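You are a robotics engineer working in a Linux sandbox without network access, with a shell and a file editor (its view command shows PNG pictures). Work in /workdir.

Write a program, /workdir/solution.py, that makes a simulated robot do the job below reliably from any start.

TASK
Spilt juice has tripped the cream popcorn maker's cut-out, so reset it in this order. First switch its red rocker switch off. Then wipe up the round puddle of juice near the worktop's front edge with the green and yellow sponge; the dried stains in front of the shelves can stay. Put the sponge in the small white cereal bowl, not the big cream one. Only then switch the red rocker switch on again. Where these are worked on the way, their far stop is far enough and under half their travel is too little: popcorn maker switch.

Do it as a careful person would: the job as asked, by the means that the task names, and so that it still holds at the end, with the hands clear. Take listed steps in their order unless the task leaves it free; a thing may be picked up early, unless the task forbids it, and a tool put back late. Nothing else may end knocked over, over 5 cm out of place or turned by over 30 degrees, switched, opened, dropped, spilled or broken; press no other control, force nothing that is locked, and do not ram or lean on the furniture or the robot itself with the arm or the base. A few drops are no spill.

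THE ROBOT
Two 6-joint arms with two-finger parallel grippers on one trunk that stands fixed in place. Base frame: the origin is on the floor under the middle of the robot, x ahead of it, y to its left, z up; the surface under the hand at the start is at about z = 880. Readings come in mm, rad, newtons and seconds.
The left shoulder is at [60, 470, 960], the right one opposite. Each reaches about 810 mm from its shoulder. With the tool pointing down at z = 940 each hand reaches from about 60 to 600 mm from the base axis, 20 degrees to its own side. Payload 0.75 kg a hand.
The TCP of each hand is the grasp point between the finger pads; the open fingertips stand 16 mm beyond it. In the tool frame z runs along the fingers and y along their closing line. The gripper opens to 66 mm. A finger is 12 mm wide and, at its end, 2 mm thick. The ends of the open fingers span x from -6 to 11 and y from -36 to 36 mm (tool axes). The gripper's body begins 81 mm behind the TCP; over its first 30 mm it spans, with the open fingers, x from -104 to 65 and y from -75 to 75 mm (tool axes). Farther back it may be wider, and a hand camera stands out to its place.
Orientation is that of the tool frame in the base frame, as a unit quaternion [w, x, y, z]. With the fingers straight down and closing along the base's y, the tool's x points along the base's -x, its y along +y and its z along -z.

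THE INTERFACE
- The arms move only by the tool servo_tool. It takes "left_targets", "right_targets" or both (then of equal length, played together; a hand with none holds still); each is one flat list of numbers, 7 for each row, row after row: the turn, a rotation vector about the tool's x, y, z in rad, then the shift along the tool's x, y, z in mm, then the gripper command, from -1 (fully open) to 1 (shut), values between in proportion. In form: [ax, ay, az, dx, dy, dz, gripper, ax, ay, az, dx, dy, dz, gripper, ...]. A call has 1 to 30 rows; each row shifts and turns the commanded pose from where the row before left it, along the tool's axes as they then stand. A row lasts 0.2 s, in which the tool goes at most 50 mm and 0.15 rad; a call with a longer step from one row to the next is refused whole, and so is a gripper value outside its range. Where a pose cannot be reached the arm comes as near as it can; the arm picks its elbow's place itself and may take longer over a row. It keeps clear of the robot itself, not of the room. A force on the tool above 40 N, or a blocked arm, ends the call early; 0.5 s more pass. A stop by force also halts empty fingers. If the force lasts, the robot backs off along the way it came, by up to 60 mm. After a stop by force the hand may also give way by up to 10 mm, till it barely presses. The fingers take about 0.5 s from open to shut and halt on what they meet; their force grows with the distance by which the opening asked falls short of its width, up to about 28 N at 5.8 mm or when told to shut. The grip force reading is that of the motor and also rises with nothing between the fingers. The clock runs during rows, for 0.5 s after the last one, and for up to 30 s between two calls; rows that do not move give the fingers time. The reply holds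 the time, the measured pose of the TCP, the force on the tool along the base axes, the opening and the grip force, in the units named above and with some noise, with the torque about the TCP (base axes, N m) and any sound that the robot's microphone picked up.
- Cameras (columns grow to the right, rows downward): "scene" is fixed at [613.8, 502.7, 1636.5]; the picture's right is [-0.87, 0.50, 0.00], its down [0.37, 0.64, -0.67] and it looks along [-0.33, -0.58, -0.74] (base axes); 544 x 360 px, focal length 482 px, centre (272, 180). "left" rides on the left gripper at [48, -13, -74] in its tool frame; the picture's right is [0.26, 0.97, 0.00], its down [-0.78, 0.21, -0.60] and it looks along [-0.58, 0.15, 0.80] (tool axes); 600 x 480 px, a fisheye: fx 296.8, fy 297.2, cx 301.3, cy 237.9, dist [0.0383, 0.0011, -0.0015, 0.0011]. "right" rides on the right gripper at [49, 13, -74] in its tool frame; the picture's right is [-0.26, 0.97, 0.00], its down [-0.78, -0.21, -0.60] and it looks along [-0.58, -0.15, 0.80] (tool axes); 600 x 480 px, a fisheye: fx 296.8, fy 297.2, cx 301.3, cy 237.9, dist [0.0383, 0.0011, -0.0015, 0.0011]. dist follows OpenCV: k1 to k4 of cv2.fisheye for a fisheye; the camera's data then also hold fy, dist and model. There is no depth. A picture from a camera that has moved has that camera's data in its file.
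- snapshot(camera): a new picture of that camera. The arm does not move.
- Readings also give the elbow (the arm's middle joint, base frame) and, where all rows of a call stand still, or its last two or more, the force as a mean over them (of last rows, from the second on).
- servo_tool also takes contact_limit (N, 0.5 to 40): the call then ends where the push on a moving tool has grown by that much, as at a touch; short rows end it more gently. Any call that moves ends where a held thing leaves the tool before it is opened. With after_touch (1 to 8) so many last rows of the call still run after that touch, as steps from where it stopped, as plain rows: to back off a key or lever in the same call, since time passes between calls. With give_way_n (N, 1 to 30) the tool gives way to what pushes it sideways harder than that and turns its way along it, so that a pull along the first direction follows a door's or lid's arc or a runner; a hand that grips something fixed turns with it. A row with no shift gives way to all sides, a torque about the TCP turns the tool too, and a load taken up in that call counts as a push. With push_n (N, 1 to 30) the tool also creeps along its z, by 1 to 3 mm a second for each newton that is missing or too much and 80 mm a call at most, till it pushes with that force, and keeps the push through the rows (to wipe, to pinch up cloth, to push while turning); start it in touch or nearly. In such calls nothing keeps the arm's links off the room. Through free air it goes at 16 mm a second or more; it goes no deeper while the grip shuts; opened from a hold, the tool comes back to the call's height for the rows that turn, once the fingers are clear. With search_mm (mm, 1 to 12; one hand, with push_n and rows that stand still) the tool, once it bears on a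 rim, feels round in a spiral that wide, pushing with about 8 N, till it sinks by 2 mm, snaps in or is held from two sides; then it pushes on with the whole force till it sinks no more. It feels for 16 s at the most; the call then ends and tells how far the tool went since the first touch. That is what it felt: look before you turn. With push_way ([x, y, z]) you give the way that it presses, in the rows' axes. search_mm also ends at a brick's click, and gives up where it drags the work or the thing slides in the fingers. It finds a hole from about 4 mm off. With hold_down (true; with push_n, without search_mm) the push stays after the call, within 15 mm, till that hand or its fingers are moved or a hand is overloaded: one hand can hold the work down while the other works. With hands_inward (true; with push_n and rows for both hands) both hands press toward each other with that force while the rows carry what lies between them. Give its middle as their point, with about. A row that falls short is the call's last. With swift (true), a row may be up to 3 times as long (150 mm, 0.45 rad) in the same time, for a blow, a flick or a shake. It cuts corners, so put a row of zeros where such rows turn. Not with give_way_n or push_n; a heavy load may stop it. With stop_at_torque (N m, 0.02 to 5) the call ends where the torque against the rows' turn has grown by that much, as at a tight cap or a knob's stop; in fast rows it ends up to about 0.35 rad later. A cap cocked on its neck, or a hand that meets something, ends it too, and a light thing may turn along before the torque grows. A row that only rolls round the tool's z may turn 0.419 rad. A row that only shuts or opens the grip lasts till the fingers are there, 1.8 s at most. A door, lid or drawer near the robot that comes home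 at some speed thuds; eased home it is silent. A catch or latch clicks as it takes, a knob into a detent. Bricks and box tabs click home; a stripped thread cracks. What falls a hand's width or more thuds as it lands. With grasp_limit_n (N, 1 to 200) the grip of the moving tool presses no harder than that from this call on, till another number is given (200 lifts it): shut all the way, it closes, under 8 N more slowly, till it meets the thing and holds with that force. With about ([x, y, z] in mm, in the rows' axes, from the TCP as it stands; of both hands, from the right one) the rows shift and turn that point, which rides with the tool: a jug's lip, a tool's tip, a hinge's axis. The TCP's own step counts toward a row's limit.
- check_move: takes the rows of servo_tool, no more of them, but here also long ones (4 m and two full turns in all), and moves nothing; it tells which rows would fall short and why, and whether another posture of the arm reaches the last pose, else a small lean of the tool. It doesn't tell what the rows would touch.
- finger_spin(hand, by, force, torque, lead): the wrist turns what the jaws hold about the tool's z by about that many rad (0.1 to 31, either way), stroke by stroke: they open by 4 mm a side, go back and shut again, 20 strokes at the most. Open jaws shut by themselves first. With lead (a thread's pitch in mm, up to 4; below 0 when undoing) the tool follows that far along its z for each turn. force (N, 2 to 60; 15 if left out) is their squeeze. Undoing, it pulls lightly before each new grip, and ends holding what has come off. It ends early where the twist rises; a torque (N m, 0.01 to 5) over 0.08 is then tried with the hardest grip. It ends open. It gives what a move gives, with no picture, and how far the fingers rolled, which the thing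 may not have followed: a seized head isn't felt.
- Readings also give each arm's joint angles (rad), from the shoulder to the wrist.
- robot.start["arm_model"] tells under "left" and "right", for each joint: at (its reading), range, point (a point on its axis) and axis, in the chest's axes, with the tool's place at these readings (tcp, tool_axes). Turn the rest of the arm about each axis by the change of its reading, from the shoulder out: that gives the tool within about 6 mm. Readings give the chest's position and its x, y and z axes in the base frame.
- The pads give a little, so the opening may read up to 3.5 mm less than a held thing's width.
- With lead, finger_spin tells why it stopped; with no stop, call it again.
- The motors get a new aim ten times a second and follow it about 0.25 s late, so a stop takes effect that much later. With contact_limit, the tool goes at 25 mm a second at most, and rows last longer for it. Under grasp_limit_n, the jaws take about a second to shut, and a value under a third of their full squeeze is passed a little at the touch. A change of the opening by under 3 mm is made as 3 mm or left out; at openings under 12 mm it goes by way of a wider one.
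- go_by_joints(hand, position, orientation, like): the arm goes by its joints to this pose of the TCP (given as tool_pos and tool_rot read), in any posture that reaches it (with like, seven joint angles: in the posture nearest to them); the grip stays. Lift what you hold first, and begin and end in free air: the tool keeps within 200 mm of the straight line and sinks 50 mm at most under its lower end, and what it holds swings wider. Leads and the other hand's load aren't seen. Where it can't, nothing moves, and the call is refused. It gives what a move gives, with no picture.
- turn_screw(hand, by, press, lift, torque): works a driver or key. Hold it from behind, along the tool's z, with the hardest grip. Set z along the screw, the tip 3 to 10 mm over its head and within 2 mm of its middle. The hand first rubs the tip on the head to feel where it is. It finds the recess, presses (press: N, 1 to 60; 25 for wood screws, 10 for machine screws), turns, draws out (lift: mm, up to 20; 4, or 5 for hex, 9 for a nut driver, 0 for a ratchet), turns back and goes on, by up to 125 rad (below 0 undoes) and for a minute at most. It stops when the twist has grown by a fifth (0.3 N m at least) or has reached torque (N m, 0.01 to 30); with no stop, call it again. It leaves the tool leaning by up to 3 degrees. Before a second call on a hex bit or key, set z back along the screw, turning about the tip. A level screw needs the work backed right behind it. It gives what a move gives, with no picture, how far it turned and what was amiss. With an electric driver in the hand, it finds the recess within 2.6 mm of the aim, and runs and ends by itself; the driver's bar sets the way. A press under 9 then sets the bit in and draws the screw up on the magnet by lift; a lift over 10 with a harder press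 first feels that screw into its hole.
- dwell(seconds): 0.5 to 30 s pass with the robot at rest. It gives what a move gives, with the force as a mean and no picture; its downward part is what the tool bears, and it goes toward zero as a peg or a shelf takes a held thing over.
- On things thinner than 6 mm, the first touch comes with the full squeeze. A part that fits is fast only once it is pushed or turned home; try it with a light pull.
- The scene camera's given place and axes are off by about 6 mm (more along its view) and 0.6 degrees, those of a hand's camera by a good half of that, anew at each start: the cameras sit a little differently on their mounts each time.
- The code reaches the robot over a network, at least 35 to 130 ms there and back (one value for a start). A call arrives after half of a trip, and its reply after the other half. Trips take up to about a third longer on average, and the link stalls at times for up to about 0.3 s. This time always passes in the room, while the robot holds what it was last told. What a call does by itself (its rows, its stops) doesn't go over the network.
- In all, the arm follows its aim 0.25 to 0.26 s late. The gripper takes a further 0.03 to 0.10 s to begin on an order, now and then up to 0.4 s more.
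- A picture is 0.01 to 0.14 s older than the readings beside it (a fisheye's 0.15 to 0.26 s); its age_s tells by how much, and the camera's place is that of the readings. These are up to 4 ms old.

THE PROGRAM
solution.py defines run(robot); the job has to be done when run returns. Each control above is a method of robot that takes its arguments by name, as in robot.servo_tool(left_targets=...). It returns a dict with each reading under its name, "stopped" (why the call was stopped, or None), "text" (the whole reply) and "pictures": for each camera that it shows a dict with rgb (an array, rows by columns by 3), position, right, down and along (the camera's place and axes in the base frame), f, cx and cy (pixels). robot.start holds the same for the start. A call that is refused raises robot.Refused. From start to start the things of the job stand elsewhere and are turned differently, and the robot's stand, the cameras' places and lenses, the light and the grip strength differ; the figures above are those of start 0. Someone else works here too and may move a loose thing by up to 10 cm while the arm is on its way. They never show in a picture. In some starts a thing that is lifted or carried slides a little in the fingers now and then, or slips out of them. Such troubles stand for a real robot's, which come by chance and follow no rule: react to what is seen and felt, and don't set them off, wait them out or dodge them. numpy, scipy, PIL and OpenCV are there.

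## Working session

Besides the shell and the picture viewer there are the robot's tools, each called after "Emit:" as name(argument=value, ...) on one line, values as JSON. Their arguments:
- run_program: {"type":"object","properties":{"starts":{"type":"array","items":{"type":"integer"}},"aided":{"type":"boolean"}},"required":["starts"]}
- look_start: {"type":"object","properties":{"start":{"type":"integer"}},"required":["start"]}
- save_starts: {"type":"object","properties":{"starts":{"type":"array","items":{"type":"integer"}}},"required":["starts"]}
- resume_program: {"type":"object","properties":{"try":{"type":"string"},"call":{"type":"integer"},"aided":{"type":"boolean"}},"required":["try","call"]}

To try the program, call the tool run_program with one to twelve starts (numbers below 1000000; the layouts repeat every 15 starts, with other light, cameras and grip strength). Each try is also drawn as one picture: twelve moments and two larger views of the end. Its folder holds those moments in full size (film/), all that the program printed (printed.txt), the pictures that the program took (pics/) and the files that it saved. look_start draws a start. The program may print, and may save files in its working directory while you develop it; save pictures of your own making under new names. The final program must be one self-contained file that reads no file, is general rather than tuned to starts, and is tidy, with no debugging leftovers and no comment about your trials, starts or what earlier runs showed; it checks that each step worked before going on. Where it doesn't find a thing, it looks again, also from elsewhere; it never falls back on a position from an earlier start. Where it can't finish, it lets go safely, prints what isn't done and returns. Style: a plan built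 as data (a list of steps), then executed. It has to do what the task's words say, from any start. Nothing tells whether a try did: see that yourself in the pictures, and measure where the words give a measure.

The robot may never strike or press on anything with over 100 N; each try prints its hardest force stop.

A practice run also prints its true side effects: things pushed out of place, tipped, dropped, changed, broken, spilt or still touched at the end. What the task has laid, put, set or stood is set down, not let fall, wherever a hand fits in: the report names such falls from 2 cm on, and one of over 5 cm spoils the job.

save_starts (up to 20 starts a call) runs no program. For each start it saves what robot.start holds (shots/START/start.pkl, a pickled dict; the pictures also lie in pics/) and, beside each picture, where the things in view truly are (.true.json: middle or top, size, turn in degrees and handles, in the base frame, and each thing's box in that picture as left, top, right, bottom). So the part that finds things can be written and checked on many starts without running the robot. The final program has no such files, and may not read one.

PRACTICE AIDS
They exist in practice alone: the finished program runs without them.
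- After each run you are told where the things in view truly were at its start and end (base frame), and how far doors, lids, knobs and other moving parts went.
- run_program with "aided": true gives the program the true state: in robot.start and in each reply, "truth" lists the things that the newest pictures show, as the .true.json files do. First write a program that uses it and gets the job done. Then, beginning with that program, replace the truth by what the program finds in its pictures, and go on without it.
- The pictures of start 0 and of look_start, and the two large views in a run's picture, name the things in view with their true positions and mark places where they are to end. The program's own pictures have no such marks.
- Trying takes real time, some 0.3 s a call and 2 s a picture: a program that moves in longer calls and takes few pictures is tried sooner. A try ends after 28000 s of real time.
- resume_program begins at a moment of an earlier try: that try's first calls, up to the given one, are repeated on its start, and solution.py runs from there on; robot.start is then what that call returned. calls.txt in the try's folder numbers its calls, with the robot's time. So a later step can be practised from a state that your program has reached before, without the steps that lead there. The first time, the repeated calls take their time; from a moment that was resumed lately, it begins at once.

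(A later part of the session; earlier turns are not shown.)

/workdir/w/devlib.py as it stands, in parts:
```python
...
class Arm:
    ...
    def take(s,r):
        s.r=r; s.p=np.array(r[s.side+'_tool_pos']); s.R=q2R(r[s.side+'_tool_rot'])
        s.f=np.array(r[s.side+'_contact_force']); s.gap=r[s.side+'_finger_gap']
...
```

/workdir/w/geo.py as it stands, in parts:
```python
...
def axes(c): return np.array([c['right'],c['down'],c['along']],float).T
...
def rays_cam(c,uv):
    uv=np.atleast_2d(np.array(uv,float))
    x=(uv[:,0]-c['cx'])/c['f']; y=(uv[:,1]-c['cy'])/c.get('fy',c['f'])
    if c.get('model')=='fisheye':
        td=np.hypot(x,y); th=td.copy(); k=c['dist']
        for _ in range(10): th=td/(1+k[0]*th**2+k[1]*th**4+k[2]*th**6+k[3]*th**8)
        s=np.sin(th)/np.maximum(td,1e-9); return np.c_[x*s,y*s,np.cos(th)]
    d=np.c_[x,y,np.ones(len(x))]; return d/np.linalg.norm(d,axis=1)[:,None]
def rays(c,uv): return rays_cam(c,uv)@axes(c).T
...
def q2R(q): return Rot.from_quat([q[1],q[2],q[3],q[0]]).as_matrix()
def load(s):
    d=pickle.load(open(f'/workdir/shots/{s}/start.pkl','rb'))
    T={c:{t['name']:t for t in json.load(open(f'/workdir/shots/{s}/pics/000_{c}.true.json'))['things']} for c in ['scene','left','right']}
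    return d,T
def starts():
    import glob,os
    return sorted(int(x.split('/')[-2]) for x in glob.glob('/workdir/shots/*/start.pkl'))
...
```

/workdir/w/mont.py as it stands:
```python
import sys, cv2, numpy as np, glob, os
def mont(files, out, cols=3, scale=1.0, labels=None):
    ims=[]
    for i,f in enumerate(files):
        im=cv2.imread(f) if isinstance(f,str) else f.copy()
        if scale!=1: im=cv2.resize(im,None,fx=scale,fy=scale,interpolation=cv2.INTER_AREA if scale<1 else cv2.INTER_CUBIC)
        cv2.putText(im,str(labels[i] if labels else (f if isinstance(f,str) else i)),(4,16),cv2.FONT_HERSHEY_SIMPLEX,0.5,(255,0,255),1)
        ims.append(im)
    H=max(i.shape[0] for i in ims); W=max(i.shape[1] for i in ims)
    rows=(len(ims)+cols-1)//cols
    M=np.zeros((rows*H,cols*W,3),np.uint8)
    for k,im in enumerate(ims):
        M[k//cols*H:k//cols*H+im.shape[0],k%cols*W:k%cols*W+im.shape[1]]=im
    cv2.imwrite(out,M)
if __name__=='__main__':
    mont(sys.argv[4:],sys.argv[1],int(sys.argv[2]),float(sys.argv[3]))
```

View /workdir/w/m1.png

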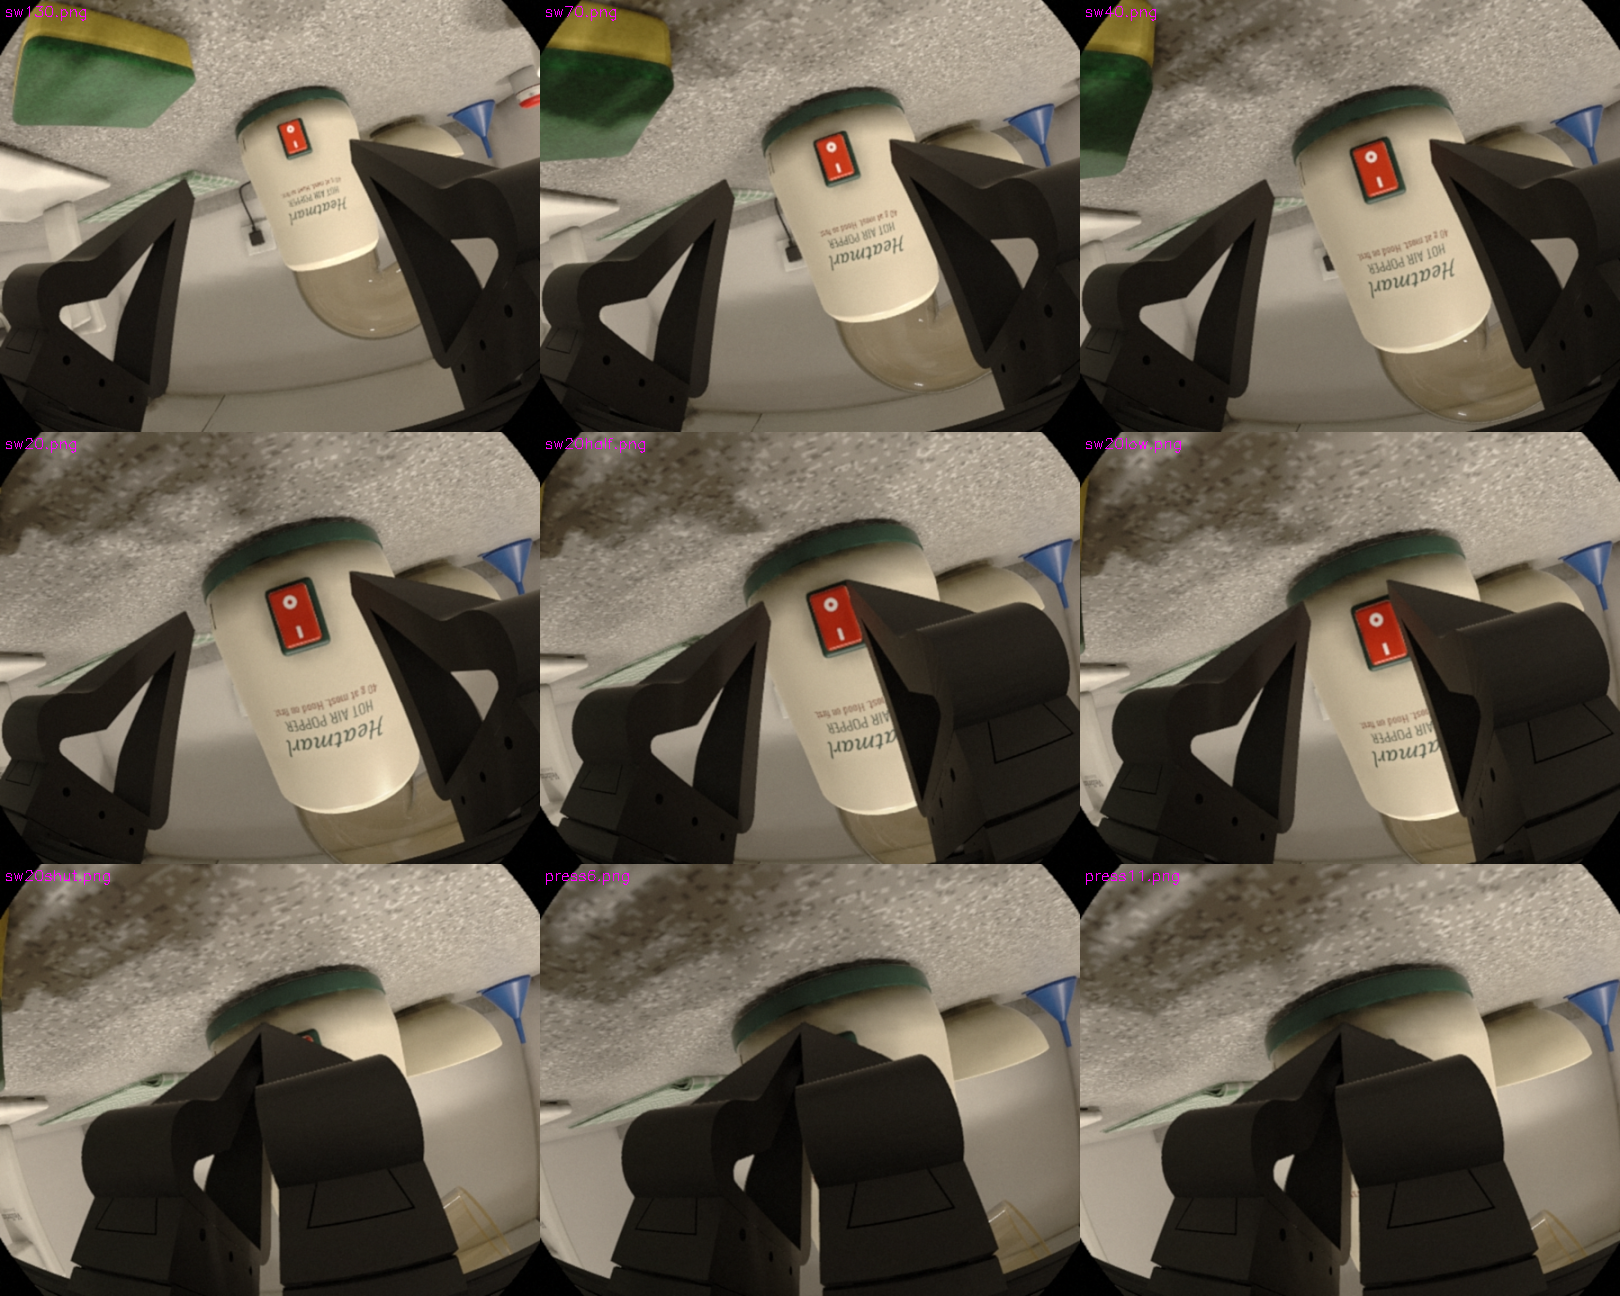

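View /workdir/w/m2.png

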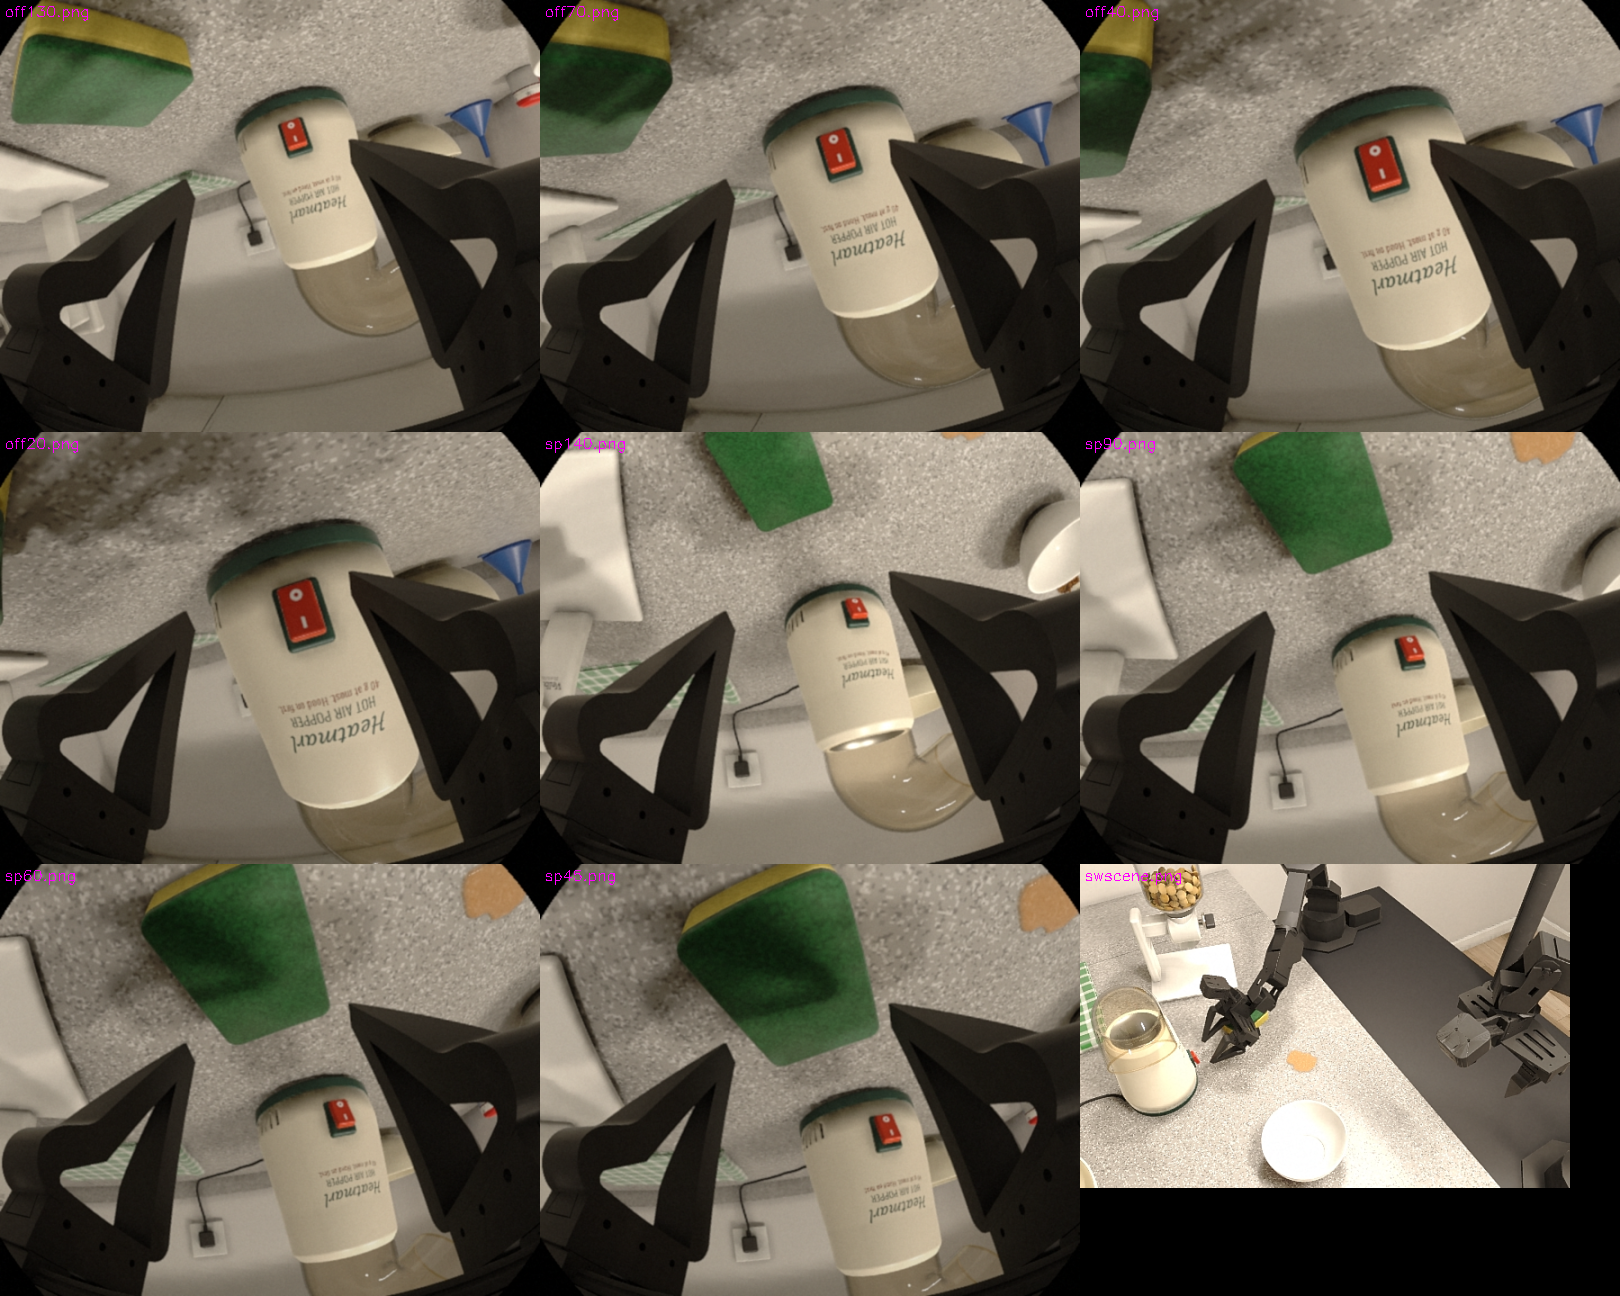

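```bash
cd /workdir/runs/003_start0; cat > ../../w/zoom.py <<'E'
import cv2, numpy as np
from mont import mont
def crop(f,x0,y0,w,h,s,g=1,grid=10):
    im=(cv2.imread(f) if isinstance(f,str) else f)[y0:y0+h,x0:x0+w]
    im=(255*(im/255.)**g).astype(np.uint8)
    im=cv2.resize(im,None,fx=s,fy=s,interpolation=cv2.INTER_CUBIC)
    if grid:
        for x in range(-(-x0//grid)*grid,x0+w,grid):
            X=int((x-x0+.5)*s); cv2.line(im,(X,im.shape[0]-8),(X,im.shape[0]),(255,255,0),1); 
            if x%(2*grid)==0: cv2.putText(im,str(x),(X-12,im.shape[0]-10),0,0.4,(255,255,0),1)
        for y in range(-(-y0//grid)*grid,y0+h,grid):
            Y=int((y-y0+.5)*s); cv2.line(im,(0,Y),(8,Y),(255,255,0),1); cv2.putText(im,str(y),(10,Y+4),0,0.4,(255,255,0),1)
    return im
E
PYTHONPATH=../../w python3 - <<'E'
from zoom import *
mont([crop('sw20.png',170,180,80,80,6,.5),crop('sw20.png',360,135,80,80,6,.5),crop('sw20shut.png',255,155,80,80,6,.5),crop('sw20.png',280,155,100,100,4.8,1),crop('off20.png',285,155,100,100,4.8,1),crop('sp45.png',370,265,60,60,8,1)],'../../w/m1.png',3)
E
```

```text
Traceback (most recent call last):
  File "<stdin>", line 1, in <module>
  File "/workdir/w/zoom.py", line 1, in <module>
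    import cv2, numpy as np
ModuleNotFoundError: No module named 'cv2'
```

View /workdir/w/m1.png

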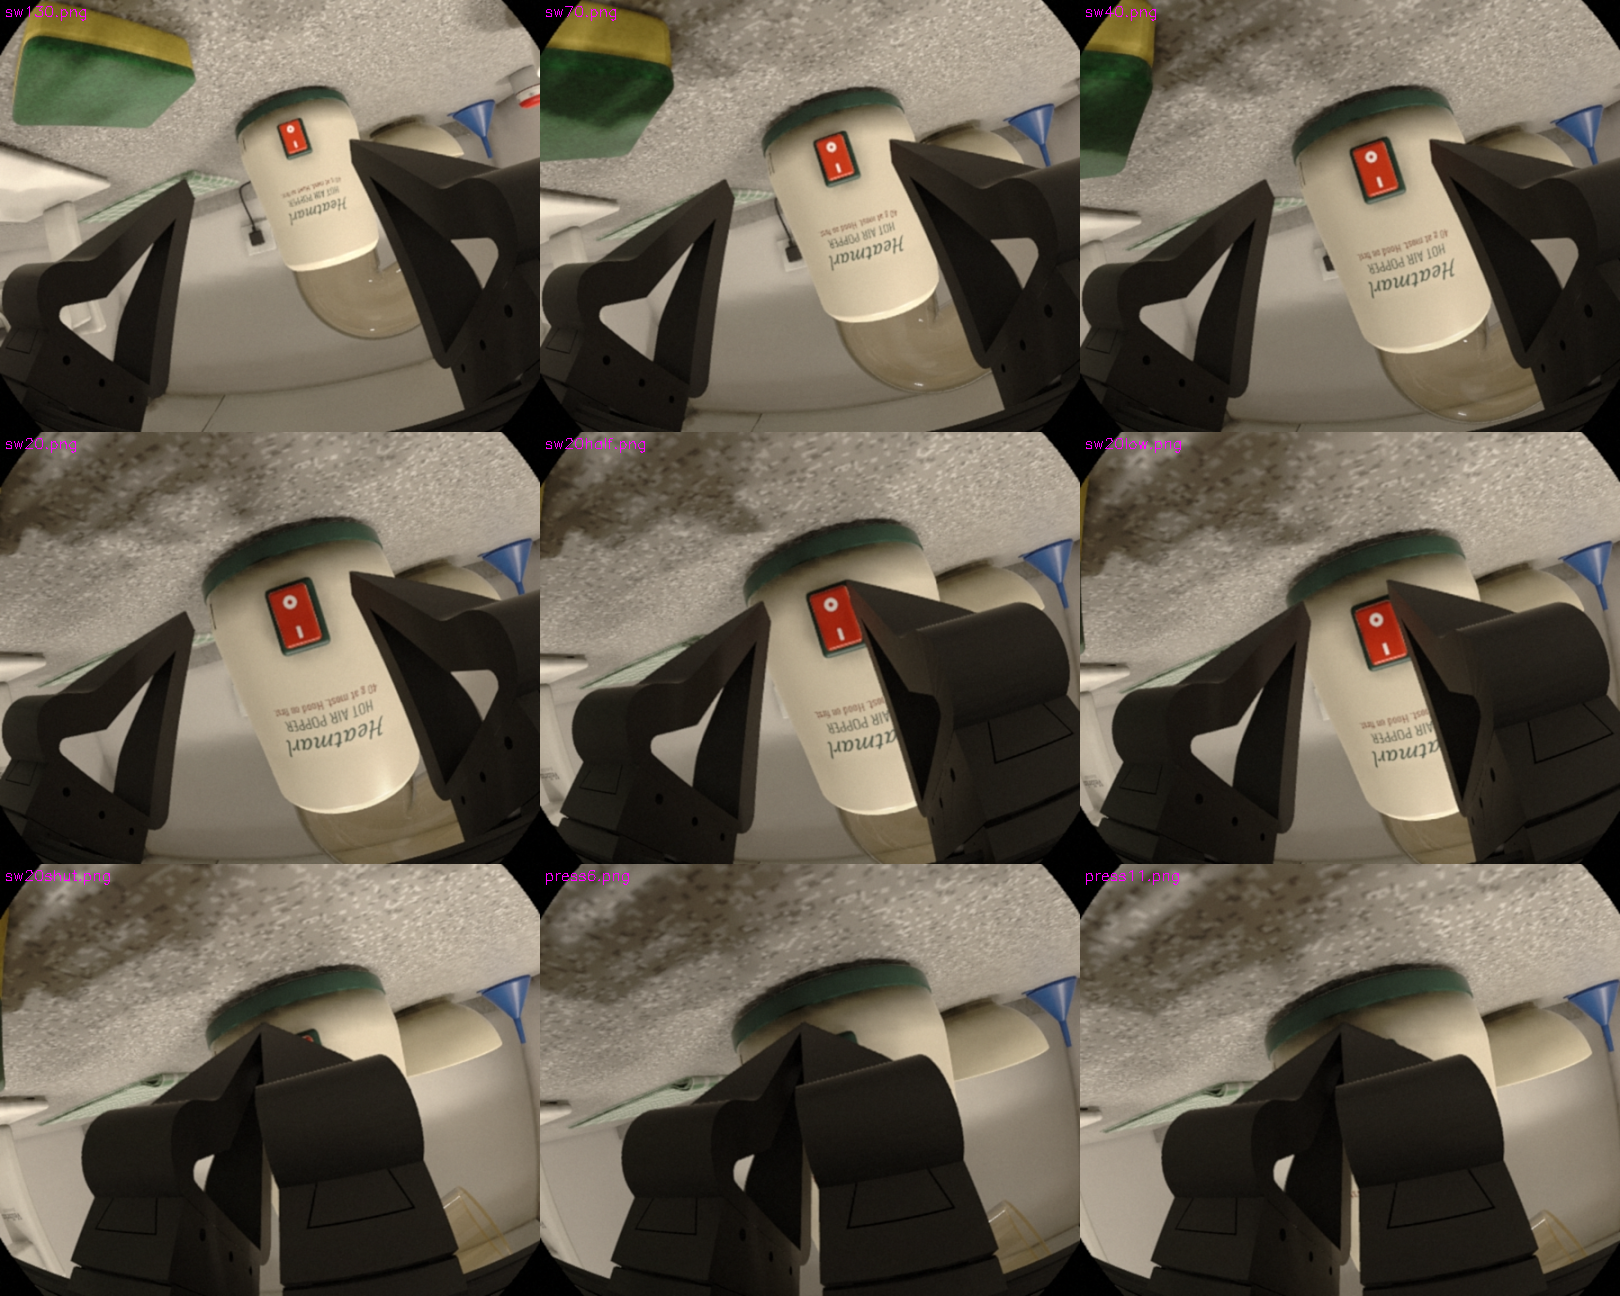

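```bash
cd /workdir/runs/003_start0; PYTHONPATH=$PYTHONPATH:/workdir/w python3 - <<'E'
from zoom import *
mont([crop('sw20.png',170,180,80,80,6,.5),crop('sw20.png',360,135,80,80,6,.5),crop('sw20shut.png',255,155,80,80,6,.5),crop('sw20.png',280,155,100,100,4.8,1),crop('off20.png',285,155,100,100,4.8,1),crop('sp45.png',370,265,60,60,8,1)],'../../w/m3.png',3)
E
```

```text
(no output)
```

View /workdir/w/m3.png

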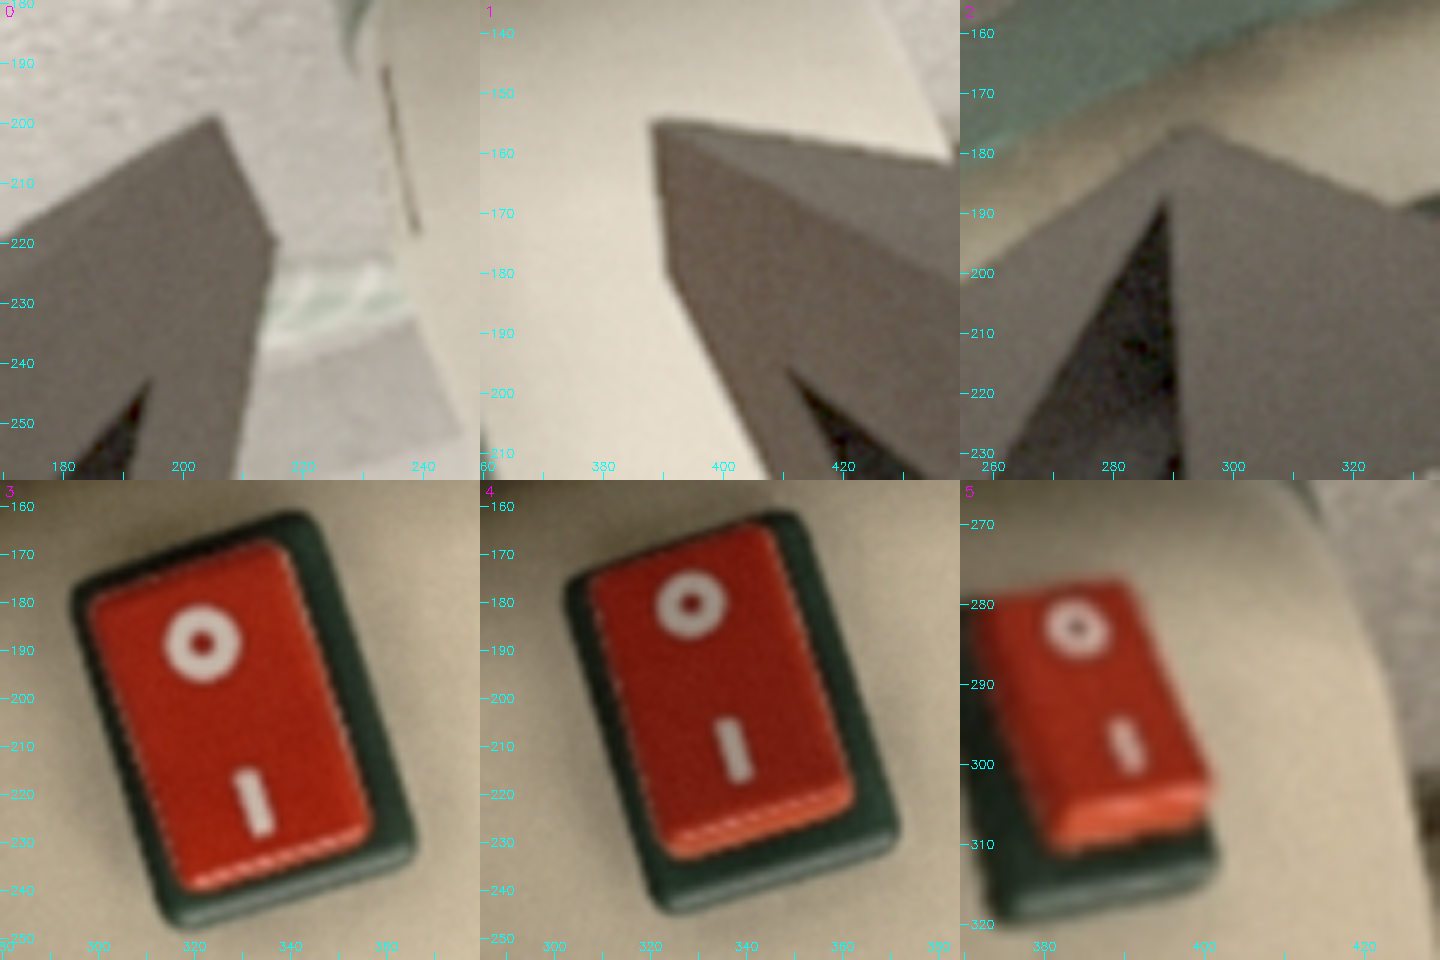

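```bash
cd /workdir/w; cat > a2.py <<'E'
from geo import *
np.set_printoptions(precision=2,suppress=True,linewidth=200)
D='/workdir/runs/003_start0/'
d=pickle.load(open(D+'sw20.pkl','rb')); c=d['cam']; R=d['R']
Rc=R.T@axes(c); pc=R.T@(np.array(c['position'])-d['p']); print(pc,Rc)
def tri(a,b,base=66):
    ra,rb=rays_cam(c,[a,b])@Rc.T
    s,res,*_=np.linalg.lstsq(np.c_[-ra,rb],[0,base,0],rcond=None)
    return pc+ra*s[0],pc+rb*s[1],res
print('A',tri((205.5,198.5),(388,154.7))); print('B',tri((215.8,219.5),(390.7,180)))
print('hole',tri((195,241.5),(410,195)))
# O and I marks by triangulation across the views
def marks(d):
    im=d['cam']['rgb'].astype(float); r,g,b=im[...,0],im[...,1],im[...,2]
    red=((r>2.0*g)&(r>2.0*b)&(r>60)).astype(np.uint8)
    n,l,st,ce=cv2.connectedComponentsWithStats(red); k=1+np.argmax(st[1:,4])
    hull=cv2.convexHull(np.argwhere(l==k)[:,::-1]); m=np.zeros_like(red); cv2.fillConvexPoly(m,hull,1); m=cv2.erode(m,np.ones((5,5)))
    w=((g>0.6*r)&(m>0)).astype(np.uint8); n,l2,st2,ce2=cv2.connectedComponentsWithStats(w); o=np.argsort(-st2[1:,4])[:2]+1
    return ce2[o],st2[o,4]
for pre in ('sw','off'):
    P=[];Q=[]
    for t in ('130','70','40','20')+(('20low',) if pre=='sw' else ()):
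        d=pickle.load(open(D+pre+t+'.pkl','rb')); m,a=marks(d); r=rays(d['cam'],m); P.append(np.array(d['cam']['position'])); Q.append(r)
        print(pre,t,m.ravel(),a,'ang',np.degrees(np.arccos(r[0]@r[1])), P[-1], 'at x=567',(P[-1]+r*((567-P[-1][0])/r[:,0])[:,None]).ravel())
    for j in (0,1):
        A=sum(np.eye(3)-np.outer(q[j],q[j]) for q in Q); b=sum((np.eye(3)-np.outer(q[j],q[j]))@p for p,q in zip(P,Q)); print(np.linalg.solve(A,b))
E
python3 a2.py
```

```text
[ 49.33  12.43 -74.26] [[-0.26 -0.78 -0.57]
 [ 0.97 -0.21 -0.15]
 [ 0.   -0.59  0.8 ]]
A (array([  9.57, -34.33,  18.1 ]), array([ 9.28, 31.67, 17.98]), array([0.1]))
B (array([ -0.08, -34.46,  18.4 ]), array([-0.46, 31.54, 18.2 ]), array([0.19]))
hole (array([  5.58, -33.78,  -2.89]), array([ 5.13, 32.21, -3.18]), array([0.29]))
sw 130 [322.35 142.93 328.15 160.25] [55 20] ang 3.613636585640496 [ 333.6  -97.4 1000.1] at x=567 [ 567.   -101.47  933.54  567.   -100.11  948.56]
sw 70 [323.24 163.01 331.08 186.27] [100  37] ang 4.561808817213508 [394.4 -97.7 968.1] at x=567 [ 567.   -102.6   929.95  567.   -101.12  944.48]
sw 40 [323.04 173.9  332.63 201.98] [134  49] ang 5.610377122270062 [424.2 -98.7 956.1] at x=567 [ 567.   -103.34  929.21  567.   -101.82  943.59]
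sw 20 [321.79 188.64 332.66 221.67] [179  67] ang 6.707273847823972 [444.8 -97.4 944.4] at x=567 [ 567.   -103.93  927.53  567.   -102.44  941.83]
sw 20low [328.93 208.06 339.48 240.65] [169  69] ang 6.659879955871386 [442.7 -97.8 935.7] at x=567 [ 567.   -102.39  927.79  567.   -100.97  942.03]
[ 589.79 -103.52  925.51]
[ 589.7  -101.83  942.2 ]
off 130 [322.86 139.02 327.71 153.47] [42 17] ang 2.9047294180176166 [ 333.5  -97.6 1002.2] at x=567 [567.   -98.49 932.46 567.   -97.44 945.09]
off 70 [325.64 154.21 332.47 174.94] [80 34] ang 4.147951834975411 [393.9 -98.1 971.4] at x=567 [567.   -99.77 929.07 567.   -98.63 942.15]
off 40 [327.45 167.03 335.44 192.49] [109  45] ang 5.068273738455052 [422.8 -97.9 956.1] at x=567 [ 567.   -100.04  926.62  567.    -99.01  939.76]
off 20 [328.5  180.42 337.56 210.95] [145  64] ang 6.153082566443987 [442.7 -97.7 945.3] at x=567 [ 567.   -100.59  925.38  567.    -99.57  938.76]
[ 616.05 -100.35  917.25]
[599.67 -98.87 936.7 ]
```

Emit:
save_starts(starts=[20,21,22,23,24,25,26,27,29,30,31,32,33,34,35,36,37,38,39,40])

```text
shots/20: start.pkl, pics/000_scene.true.json, pics/000_right.true.json, pics/000_left.true.json
shots/21: start.pkl, pics/000_scene.true.json, pics/000_right.true.json, pics/000_left.true.json
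shots/22: start.pkl, pics/000_scene.true.json, pics/000_right.true.json, pics/000_left.true.json
shots/23: start.pkl, pics/000_scene.true.json, pics/000_right.true.json, pics/000_left.true.json
shots/24: start.pkl, pics/000_scene.true.json, pics/000_right.true.json, pics/000_left.true.json
shots/25: start.pkl, pics/000_scene.true.json, pics/000_right.true.json, pics/000_left.true.json
shots/26: start.pkl, pics/000_scene.true.json, pics/000_right.true.json, pics/000_left.true.json
shots/27: start.pkl, pics/000_scene.true.json, pics/000_right.true.json, pics/000_left.true.json
shots/29: start.pkl, pics/000_scene.true.json, pics/000_right.true.json, pics/000_left.true.json
shots/30: start.pkl, pics/000_scene.true.json, pics/000_right.true.json, pics/000_left.true.json
shots/31: start.pkl, pics/000_scene.true.json, pics/000_right.true.json, pics/000_left.true.json
shots/32: start.pkl, pics/000_scene.true.json, pics/000_right.true.json, pics/000_left.true.json
shots/33: start.pkl, pics/000_scene.true.json, pics/000_right.true.json, pics/000_left.true.json
shots/34: start.pkl, pics/000_scene.true.json, pics/000_right.true.json, pics/000_left.true.json
shots/35: start.pkl, pics/000_scene.true.json, pics/000_right.true.json, pics/000_left.true.json
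shots/36: start.pkl, pics/000_scene.true.json, pics/000_right.true.json, pics/000_left.true.json
start 37: the simulator could not run this start; take another
shots/38: start.pkl, pics/000_scene.true.json, pics/000_right.true.json, pics/000_left.true.json
shots/39: start.pkl, pics/000_scene.true.json, pics/000_right.true.json, pics/000_left.true.json
shots/40: start.pkl, pics/000_scene.true.json, pics/000_right.true.json, pics/000_left.true.json
```

Emit:
save_starts(starts=[41,42,44,45,46,47,48,49,50,51,52,53,54,55,56,57,59,60,61,62])

```text
shots/41: start.pkl, pics/000_scene.true.json, pics/000_right.true.json, pics/000_left.true.json
shots/42: start.pkl, pics/000_scene.true.json, pics/000_right.true.json, pics/000_left.true.json
shots/44: start.pkl, pics/000_scene.true.json, pics/000_right.true.json, pics/000_left.true.json
shots/45: start.pkl, pics/000_scene.true.json, pics/000_right.true.json, pics/000_left.true.json
shots/46: start.pkl, pics/000_scene.true.json, pics/000_right.true.json, pics/000_left.true.json
shots/47: start.pkl, pics/000_scene.true.json, pics/000_right.true.json, pics/000_left.true.json
shots/48: start.pkl, pics/000_scene.true.json, pics/000_right.true.json, pics/000_left.true.json
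shots/49: start.pkl, pics/000_scene.true.json, pics/000_right.true.json, pics/000_left.true.json
shots/50: start.pkl, pics/000_scene.true.json, pics/000_right.true.json, pics/000_left.true.json
shots/51: start.pkl, pics/000_scene.true.json, pics/000_right.true.json, pics/000_left.true.json
shots/52: start.pkl, pics/000_scene.true.json, pics/000_right.true.json, pics/000_left.true.json
shots/53: start.pkl, pics/000_scene.true.json, pics/000_right.true.json, pics/000_left.true.json
shots/54: start.pkl, pics/000_scene.true.json, pics/000_right.true.json, pics/000_left.true.json
shots/55: start.pkl, pics/000_scene.true.json, pics/000_right.true.json, pics/000_left.true.json
shots/56: start.pkl, pics/000_scene.true.json, pics/000_right.true.json, pics/000_left.true.json
shots/57: start.pkl, pics/000_scene.true.json, pics/000_right.true.json, pics/000_left.true.json
shots/59: start.pkl, pics/000_scene.true.json, pics/000_right.true.json, pics/000_left.true.json
shots/60: start.pkl, pics/000_scene.true.json, pics/000_right.true.json, pics/000_left.true.json
start 61: the simulator could not run this start; take another
shots/62: start.pkl, pics/000_scene.true.json, pics/000_right.true.json, pics/000_left.true.json
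```

```bash
mkdir -p /workdir/w/src; cd /workdir/w; cat > src/p1_view.py <<'E'
import itertools

import cv2
import numpy as np
from scipy.optimize import least_squares
from scipy.spatial.transform import Rotation

UP = np.array([0.0, 0.0, 1.0])


def turn(rotvec):
    return Rotation.from_rotvec(rotvec).as_matrix()


def unit(v):
    return v / np.linalg.norm(v, axis=-1, keepdims=True)


def heading(yaw):
    return np.array([np.cos(yaw), np.sin(yaw), 0.0])


class View:
    """One picture, with its camera's lens and place."""

    def __init__(self, picture):
        self.raw = picture["rgb"].astype(np.float32)
        self.pos = np.array(picture["position"], float)
        axes = np.array([picture["right"], picture["down"], picture["along"]], float).T
        self.axes = Rotation.from_matrix(axes).as_matrix()
        self.focal = np.array([picture["f"], picture.get("fy", picture["f"])])
        self.centre = np.array([picture["cx"], picture["cy"]])
        self.dist = picture["dist"] if picture.get("model") == "fisheye" else None
        self.rgb = self._balanced()
        self.grey = self.rgb.mean(axis=2)

    def _balanced(self):
        """Scales the colours so that the grey worktop reads about (1, 1, 1)."""
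        pixels = cv2.blur(self.raw, (5, 5))[::4, ::4].reshape(-1, 3)
        level = pixels.mean(axis=1)
        plain = (level > 0.5 * np.percentile(level, 85)) & (np.ptp(pixels, axis=1) < 0.3 * level)
        return self.raw / np.median(pixels[plain] if plain.any() else pixels + 1, axis=0)

    def _stretch(self, angle):
        return 1 + sum(k * angle ** (2 * i + 2) for i, k in enumerate(self.dist))

    def project(self, points):
        q = (np.asarray(points, float) - self.pos) @ self.axes
        if self.dist is None:
            return q[..., :2] / np.maximum(q[..., 2:], 1e-3) * self.focal + self.centre
        radius = np.maximum(np.linalg.norm(q[..., :2], axis=-1, keepdims=True), 1e-9)
        angle = np.arctan2(radius, q[..., 2:])
        return q[..., :2] / radius * angle * self._stretch(angle) * self.focal + self.centre

    def rays(self, pixels):
        xy = (np.asarray(pixels, float) - self.centre) / self.focal
        radius = np.maximum(np.linalg.norm(xy, axis=-1, keepdims=True), 1e-9)
        angle = np.arctan(radius)
        if self.dist is not None:
            for _ in range(10):
                angle = radius / self._stretch(angle)
        return np.concatenate([xy / radius * np.sin(angle), np.cos(angle)], axis=-1) @ self.axes.T

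    def on_level(self, pixels, z):
        """Where the pixels' rays meet the level plane at height z."""
        rays = self.rays(pixels)
        return self.pos + rays * (z - self.pos[2]) / np.minimum(rays[..., 2:], -1e-3)

    def sample(self, image, pixels):
        """The image's values at these pixels; NaN outside the picture."""
        flat = np.clip(pixels, -1e4, 1e4).astype(np.float32).reshape(-1, pixels.shape[-2], 2)
        values = cv2.remap(image.astype(np.float32), flat, None, cv2.INTER_LINEAR,
                           borderMode=cv2.BORDER_CONSTANT, borderValue=(np.nan,) * 4)
        return values.reshape(pixels.shape[:-1] + image.shape[2:])


def fit_outline(view, inside, outline, start, spread, reaches, least_step):
    """Fits a model's outline to the places where the image `inside` falls off.

    outline(parameters) gives points on the outline and, beside each, a point a
    little outside of it. Returns the parameters and the share of the outline's
    points that lie on such an edge.
    """
    start, spread = np.array(start, float), np.array(spread, float)
    best = start
    for reach in reaches:
        points, beside = outline(best)
        pixels = view.project(points)
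        normals = edge_normals(pixels, view.project(beside) - pixels)
        offsets = np.arange(-reach - 1.5, reach + 1.6, 0.25)
        profile = view.sample(inside, pixels[:, None] + normals[:, None] * offsets[:, None])
        fall = np.nan_to_num(profile[:, :-12] - profile[:, 12:])
        top = fall.max(axis=1)
        peak = offsets[6:-6][fall.argmax(axis=1)]
        weight = np.maximum(fall - 0.6 * top[:, None], 0) * (np.abs(offsets[6:-6] - peak[:, None]) < 2.5)
        seen = top > least_step
        if seen.sum() < 8:
            return best, 0.0
        shift = (weight @ offsets[6:-6])[seen] / weight.sum(axis=1)[seen]
        edges = pixels[seen] + normals[seen] * shift[:, None]

        def misfit(parameters):
            return ((view.project(outline(parameters)[0][seen]) - edges) * normals[seen]).sum(axis=1)

        best = least_squares(lambda p: np.r_[misfit(p), (p - start) / spread], best,
                             loss="cauchy", f_scale=max(0.7, reach / 4), x_scale=spread).x
    return best, float((np.abs(misfit(best)) < 1.5).sum() / len(points))


def edge_normals(pixels, outward):
    """Unit normals of a chain of pixels, on the side that `outward` points to."""
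    ahead, behind = np.roll(pixels, -1, axis=0) - pixels, pixels - np.roll(pixels, 1, axis=0)
    nearer = np.linalg.norm(ahead, axis=1) < np.linalg.norm(behind, axis=1)
    normals = unit(np.where(nearer[:, None], ahead, behind)[:, ::-1] * [1, -1] + 1e-9)
    return normals * np.sign((normals * outward).sum(axis=1, keepdims=True))
E
cat > a3.py <<'E'
exec(open('src/p1_view.py').read())
from geo import load, starts, q2R
from zoom import *
np.set_printoptions(precision=2,suppress=True,linewidth=200)
def outline_pts(g,side):
    # g: xA,xB,z, slopeB, slopeA_far, slopeA_near
    P=[];O=[]
    camside=1 if side=='right' else -1
    for sy in (-1,1):
        A=np.array([g[0],33*sy,g[2]]); B=np.array([g[1],33*sy,g[2]])
        sl=g[5] if sy==camside else g[4]
        for a,d,n,ts in ((A+[0,g[6 if sy==camside else 7]*sy,0],np.array([sl,0,-1.]),np.array([1,0,sl]),np.linspace(2,16,12)),(A,(B-A),np.array([0,0,1.]),np.linspace(.15,.85,10)),(B,np.array([-g[3],0,-1.]),np.array([-1,0,g[3]]),np.linspace(2,22,12))):
            for t in ts: P.append(a+d*t); O.append(a+d*t+0.5*n)
    return np.array(P),np.array(O)
res={'left':[],'right':[]}; ims=[]
for s in starts():
  for side in ('right','left'):
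    d,T=load(s); v=View(d['pictures'][side]); R=q2R(d[side+'_tool_rot']); p=np.array(d[side+'_tool_pos'])
    v.pos=R.T@(v.pos-p); v.axes=R.T@v.axes
    dark=-np.log(np.clip(cv2.GaussianBlur(v.rgb.max(axis=2),(0,0),0.7),0.15,0.7))
    g0=np.array([7.3,-2.4,16,0.5,0.5,0.8,0,0])
    P,O=outline_pts(g0,side)
    grid=np.array(list(itertools.product(np.arange(-9,9.1,1.5),repeat=3)))
    px=v.project(P[None]+grid[:,None]); n=edge_normals(v.project(P),v.project(O)-v.project(P))
    sc=np.nan_to_num(v.sample(dark,px-4*n)-v.sample(dark,px+4*n)).mean(axis=1); t0=grid[sc.argmax()]
    def ol(x):
        P,O=outline_pts(np.r_[7.3,x[3],16,x[4:7],0,0],side); return P+x[:3],O+x[:3]
    x,q=fit_outline(v,dark,ol,np.r_[t0,-2.4,g0[3:6]],[5,5,5,2,.3,.3,.3],(8,5,3,2),0.25)
    res[side].append(np.r_[x,q,v.pos])
    if s<4:
        im=crop(v.raw[...,::-1].astype(np.uint8),150,120,300,170,2.6,0.6,0)
        for u in v.project(ol(x)[0]): cv2.circle(im,tuple(((u-[150,120]+.5)*2.6).astype(int)),1,(0,0,255),-1)
        ims.append(im)
for side in res:
    a=np.array(res[side]); print(side); print(np.median(a,0)); print(a.std(0)); print(a.min(0)); print(a.max(0))
mont(ims,'m1.png',2)
E
python3 a3.py
```

```text
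left
[  2.01  -0.71  -2.06  -2.23   0.2    0.31   0.39   0.96  48.43 -13.06 -73.87]
[2.9  2.03 3.29 0.18 0.02 0.02 0.15 0.07 0.56 0.56 0.28]
[ -4.94  -6.16  -8.5   -2.79   0.17   0.19   0.34   0.75  47.62 -14.01 -74.21]
[  6.81   3.49   6.52  -1.73   0.25   0.36   0.8    1.    50.34 -11.76 -72.75]
right
[  1.84  -0.31  -0.5   -2.32   0.2    0.31   0.41   0.93  48.72  13.01 -73.62]
[2.75 2.13 3.65 0.24 0.03 0.02 0.18 0.09 0.64 0.61 0.31]
[ -3.53  -5.6   -7.14  -2.76   0.05   0.26   0.29   0.74  46.79  11.62 -73.96]
[  8.91   5.71   8.49  -1.69   0.25   0.34   0.8    1.    49.91  13.91 -71.77]
```

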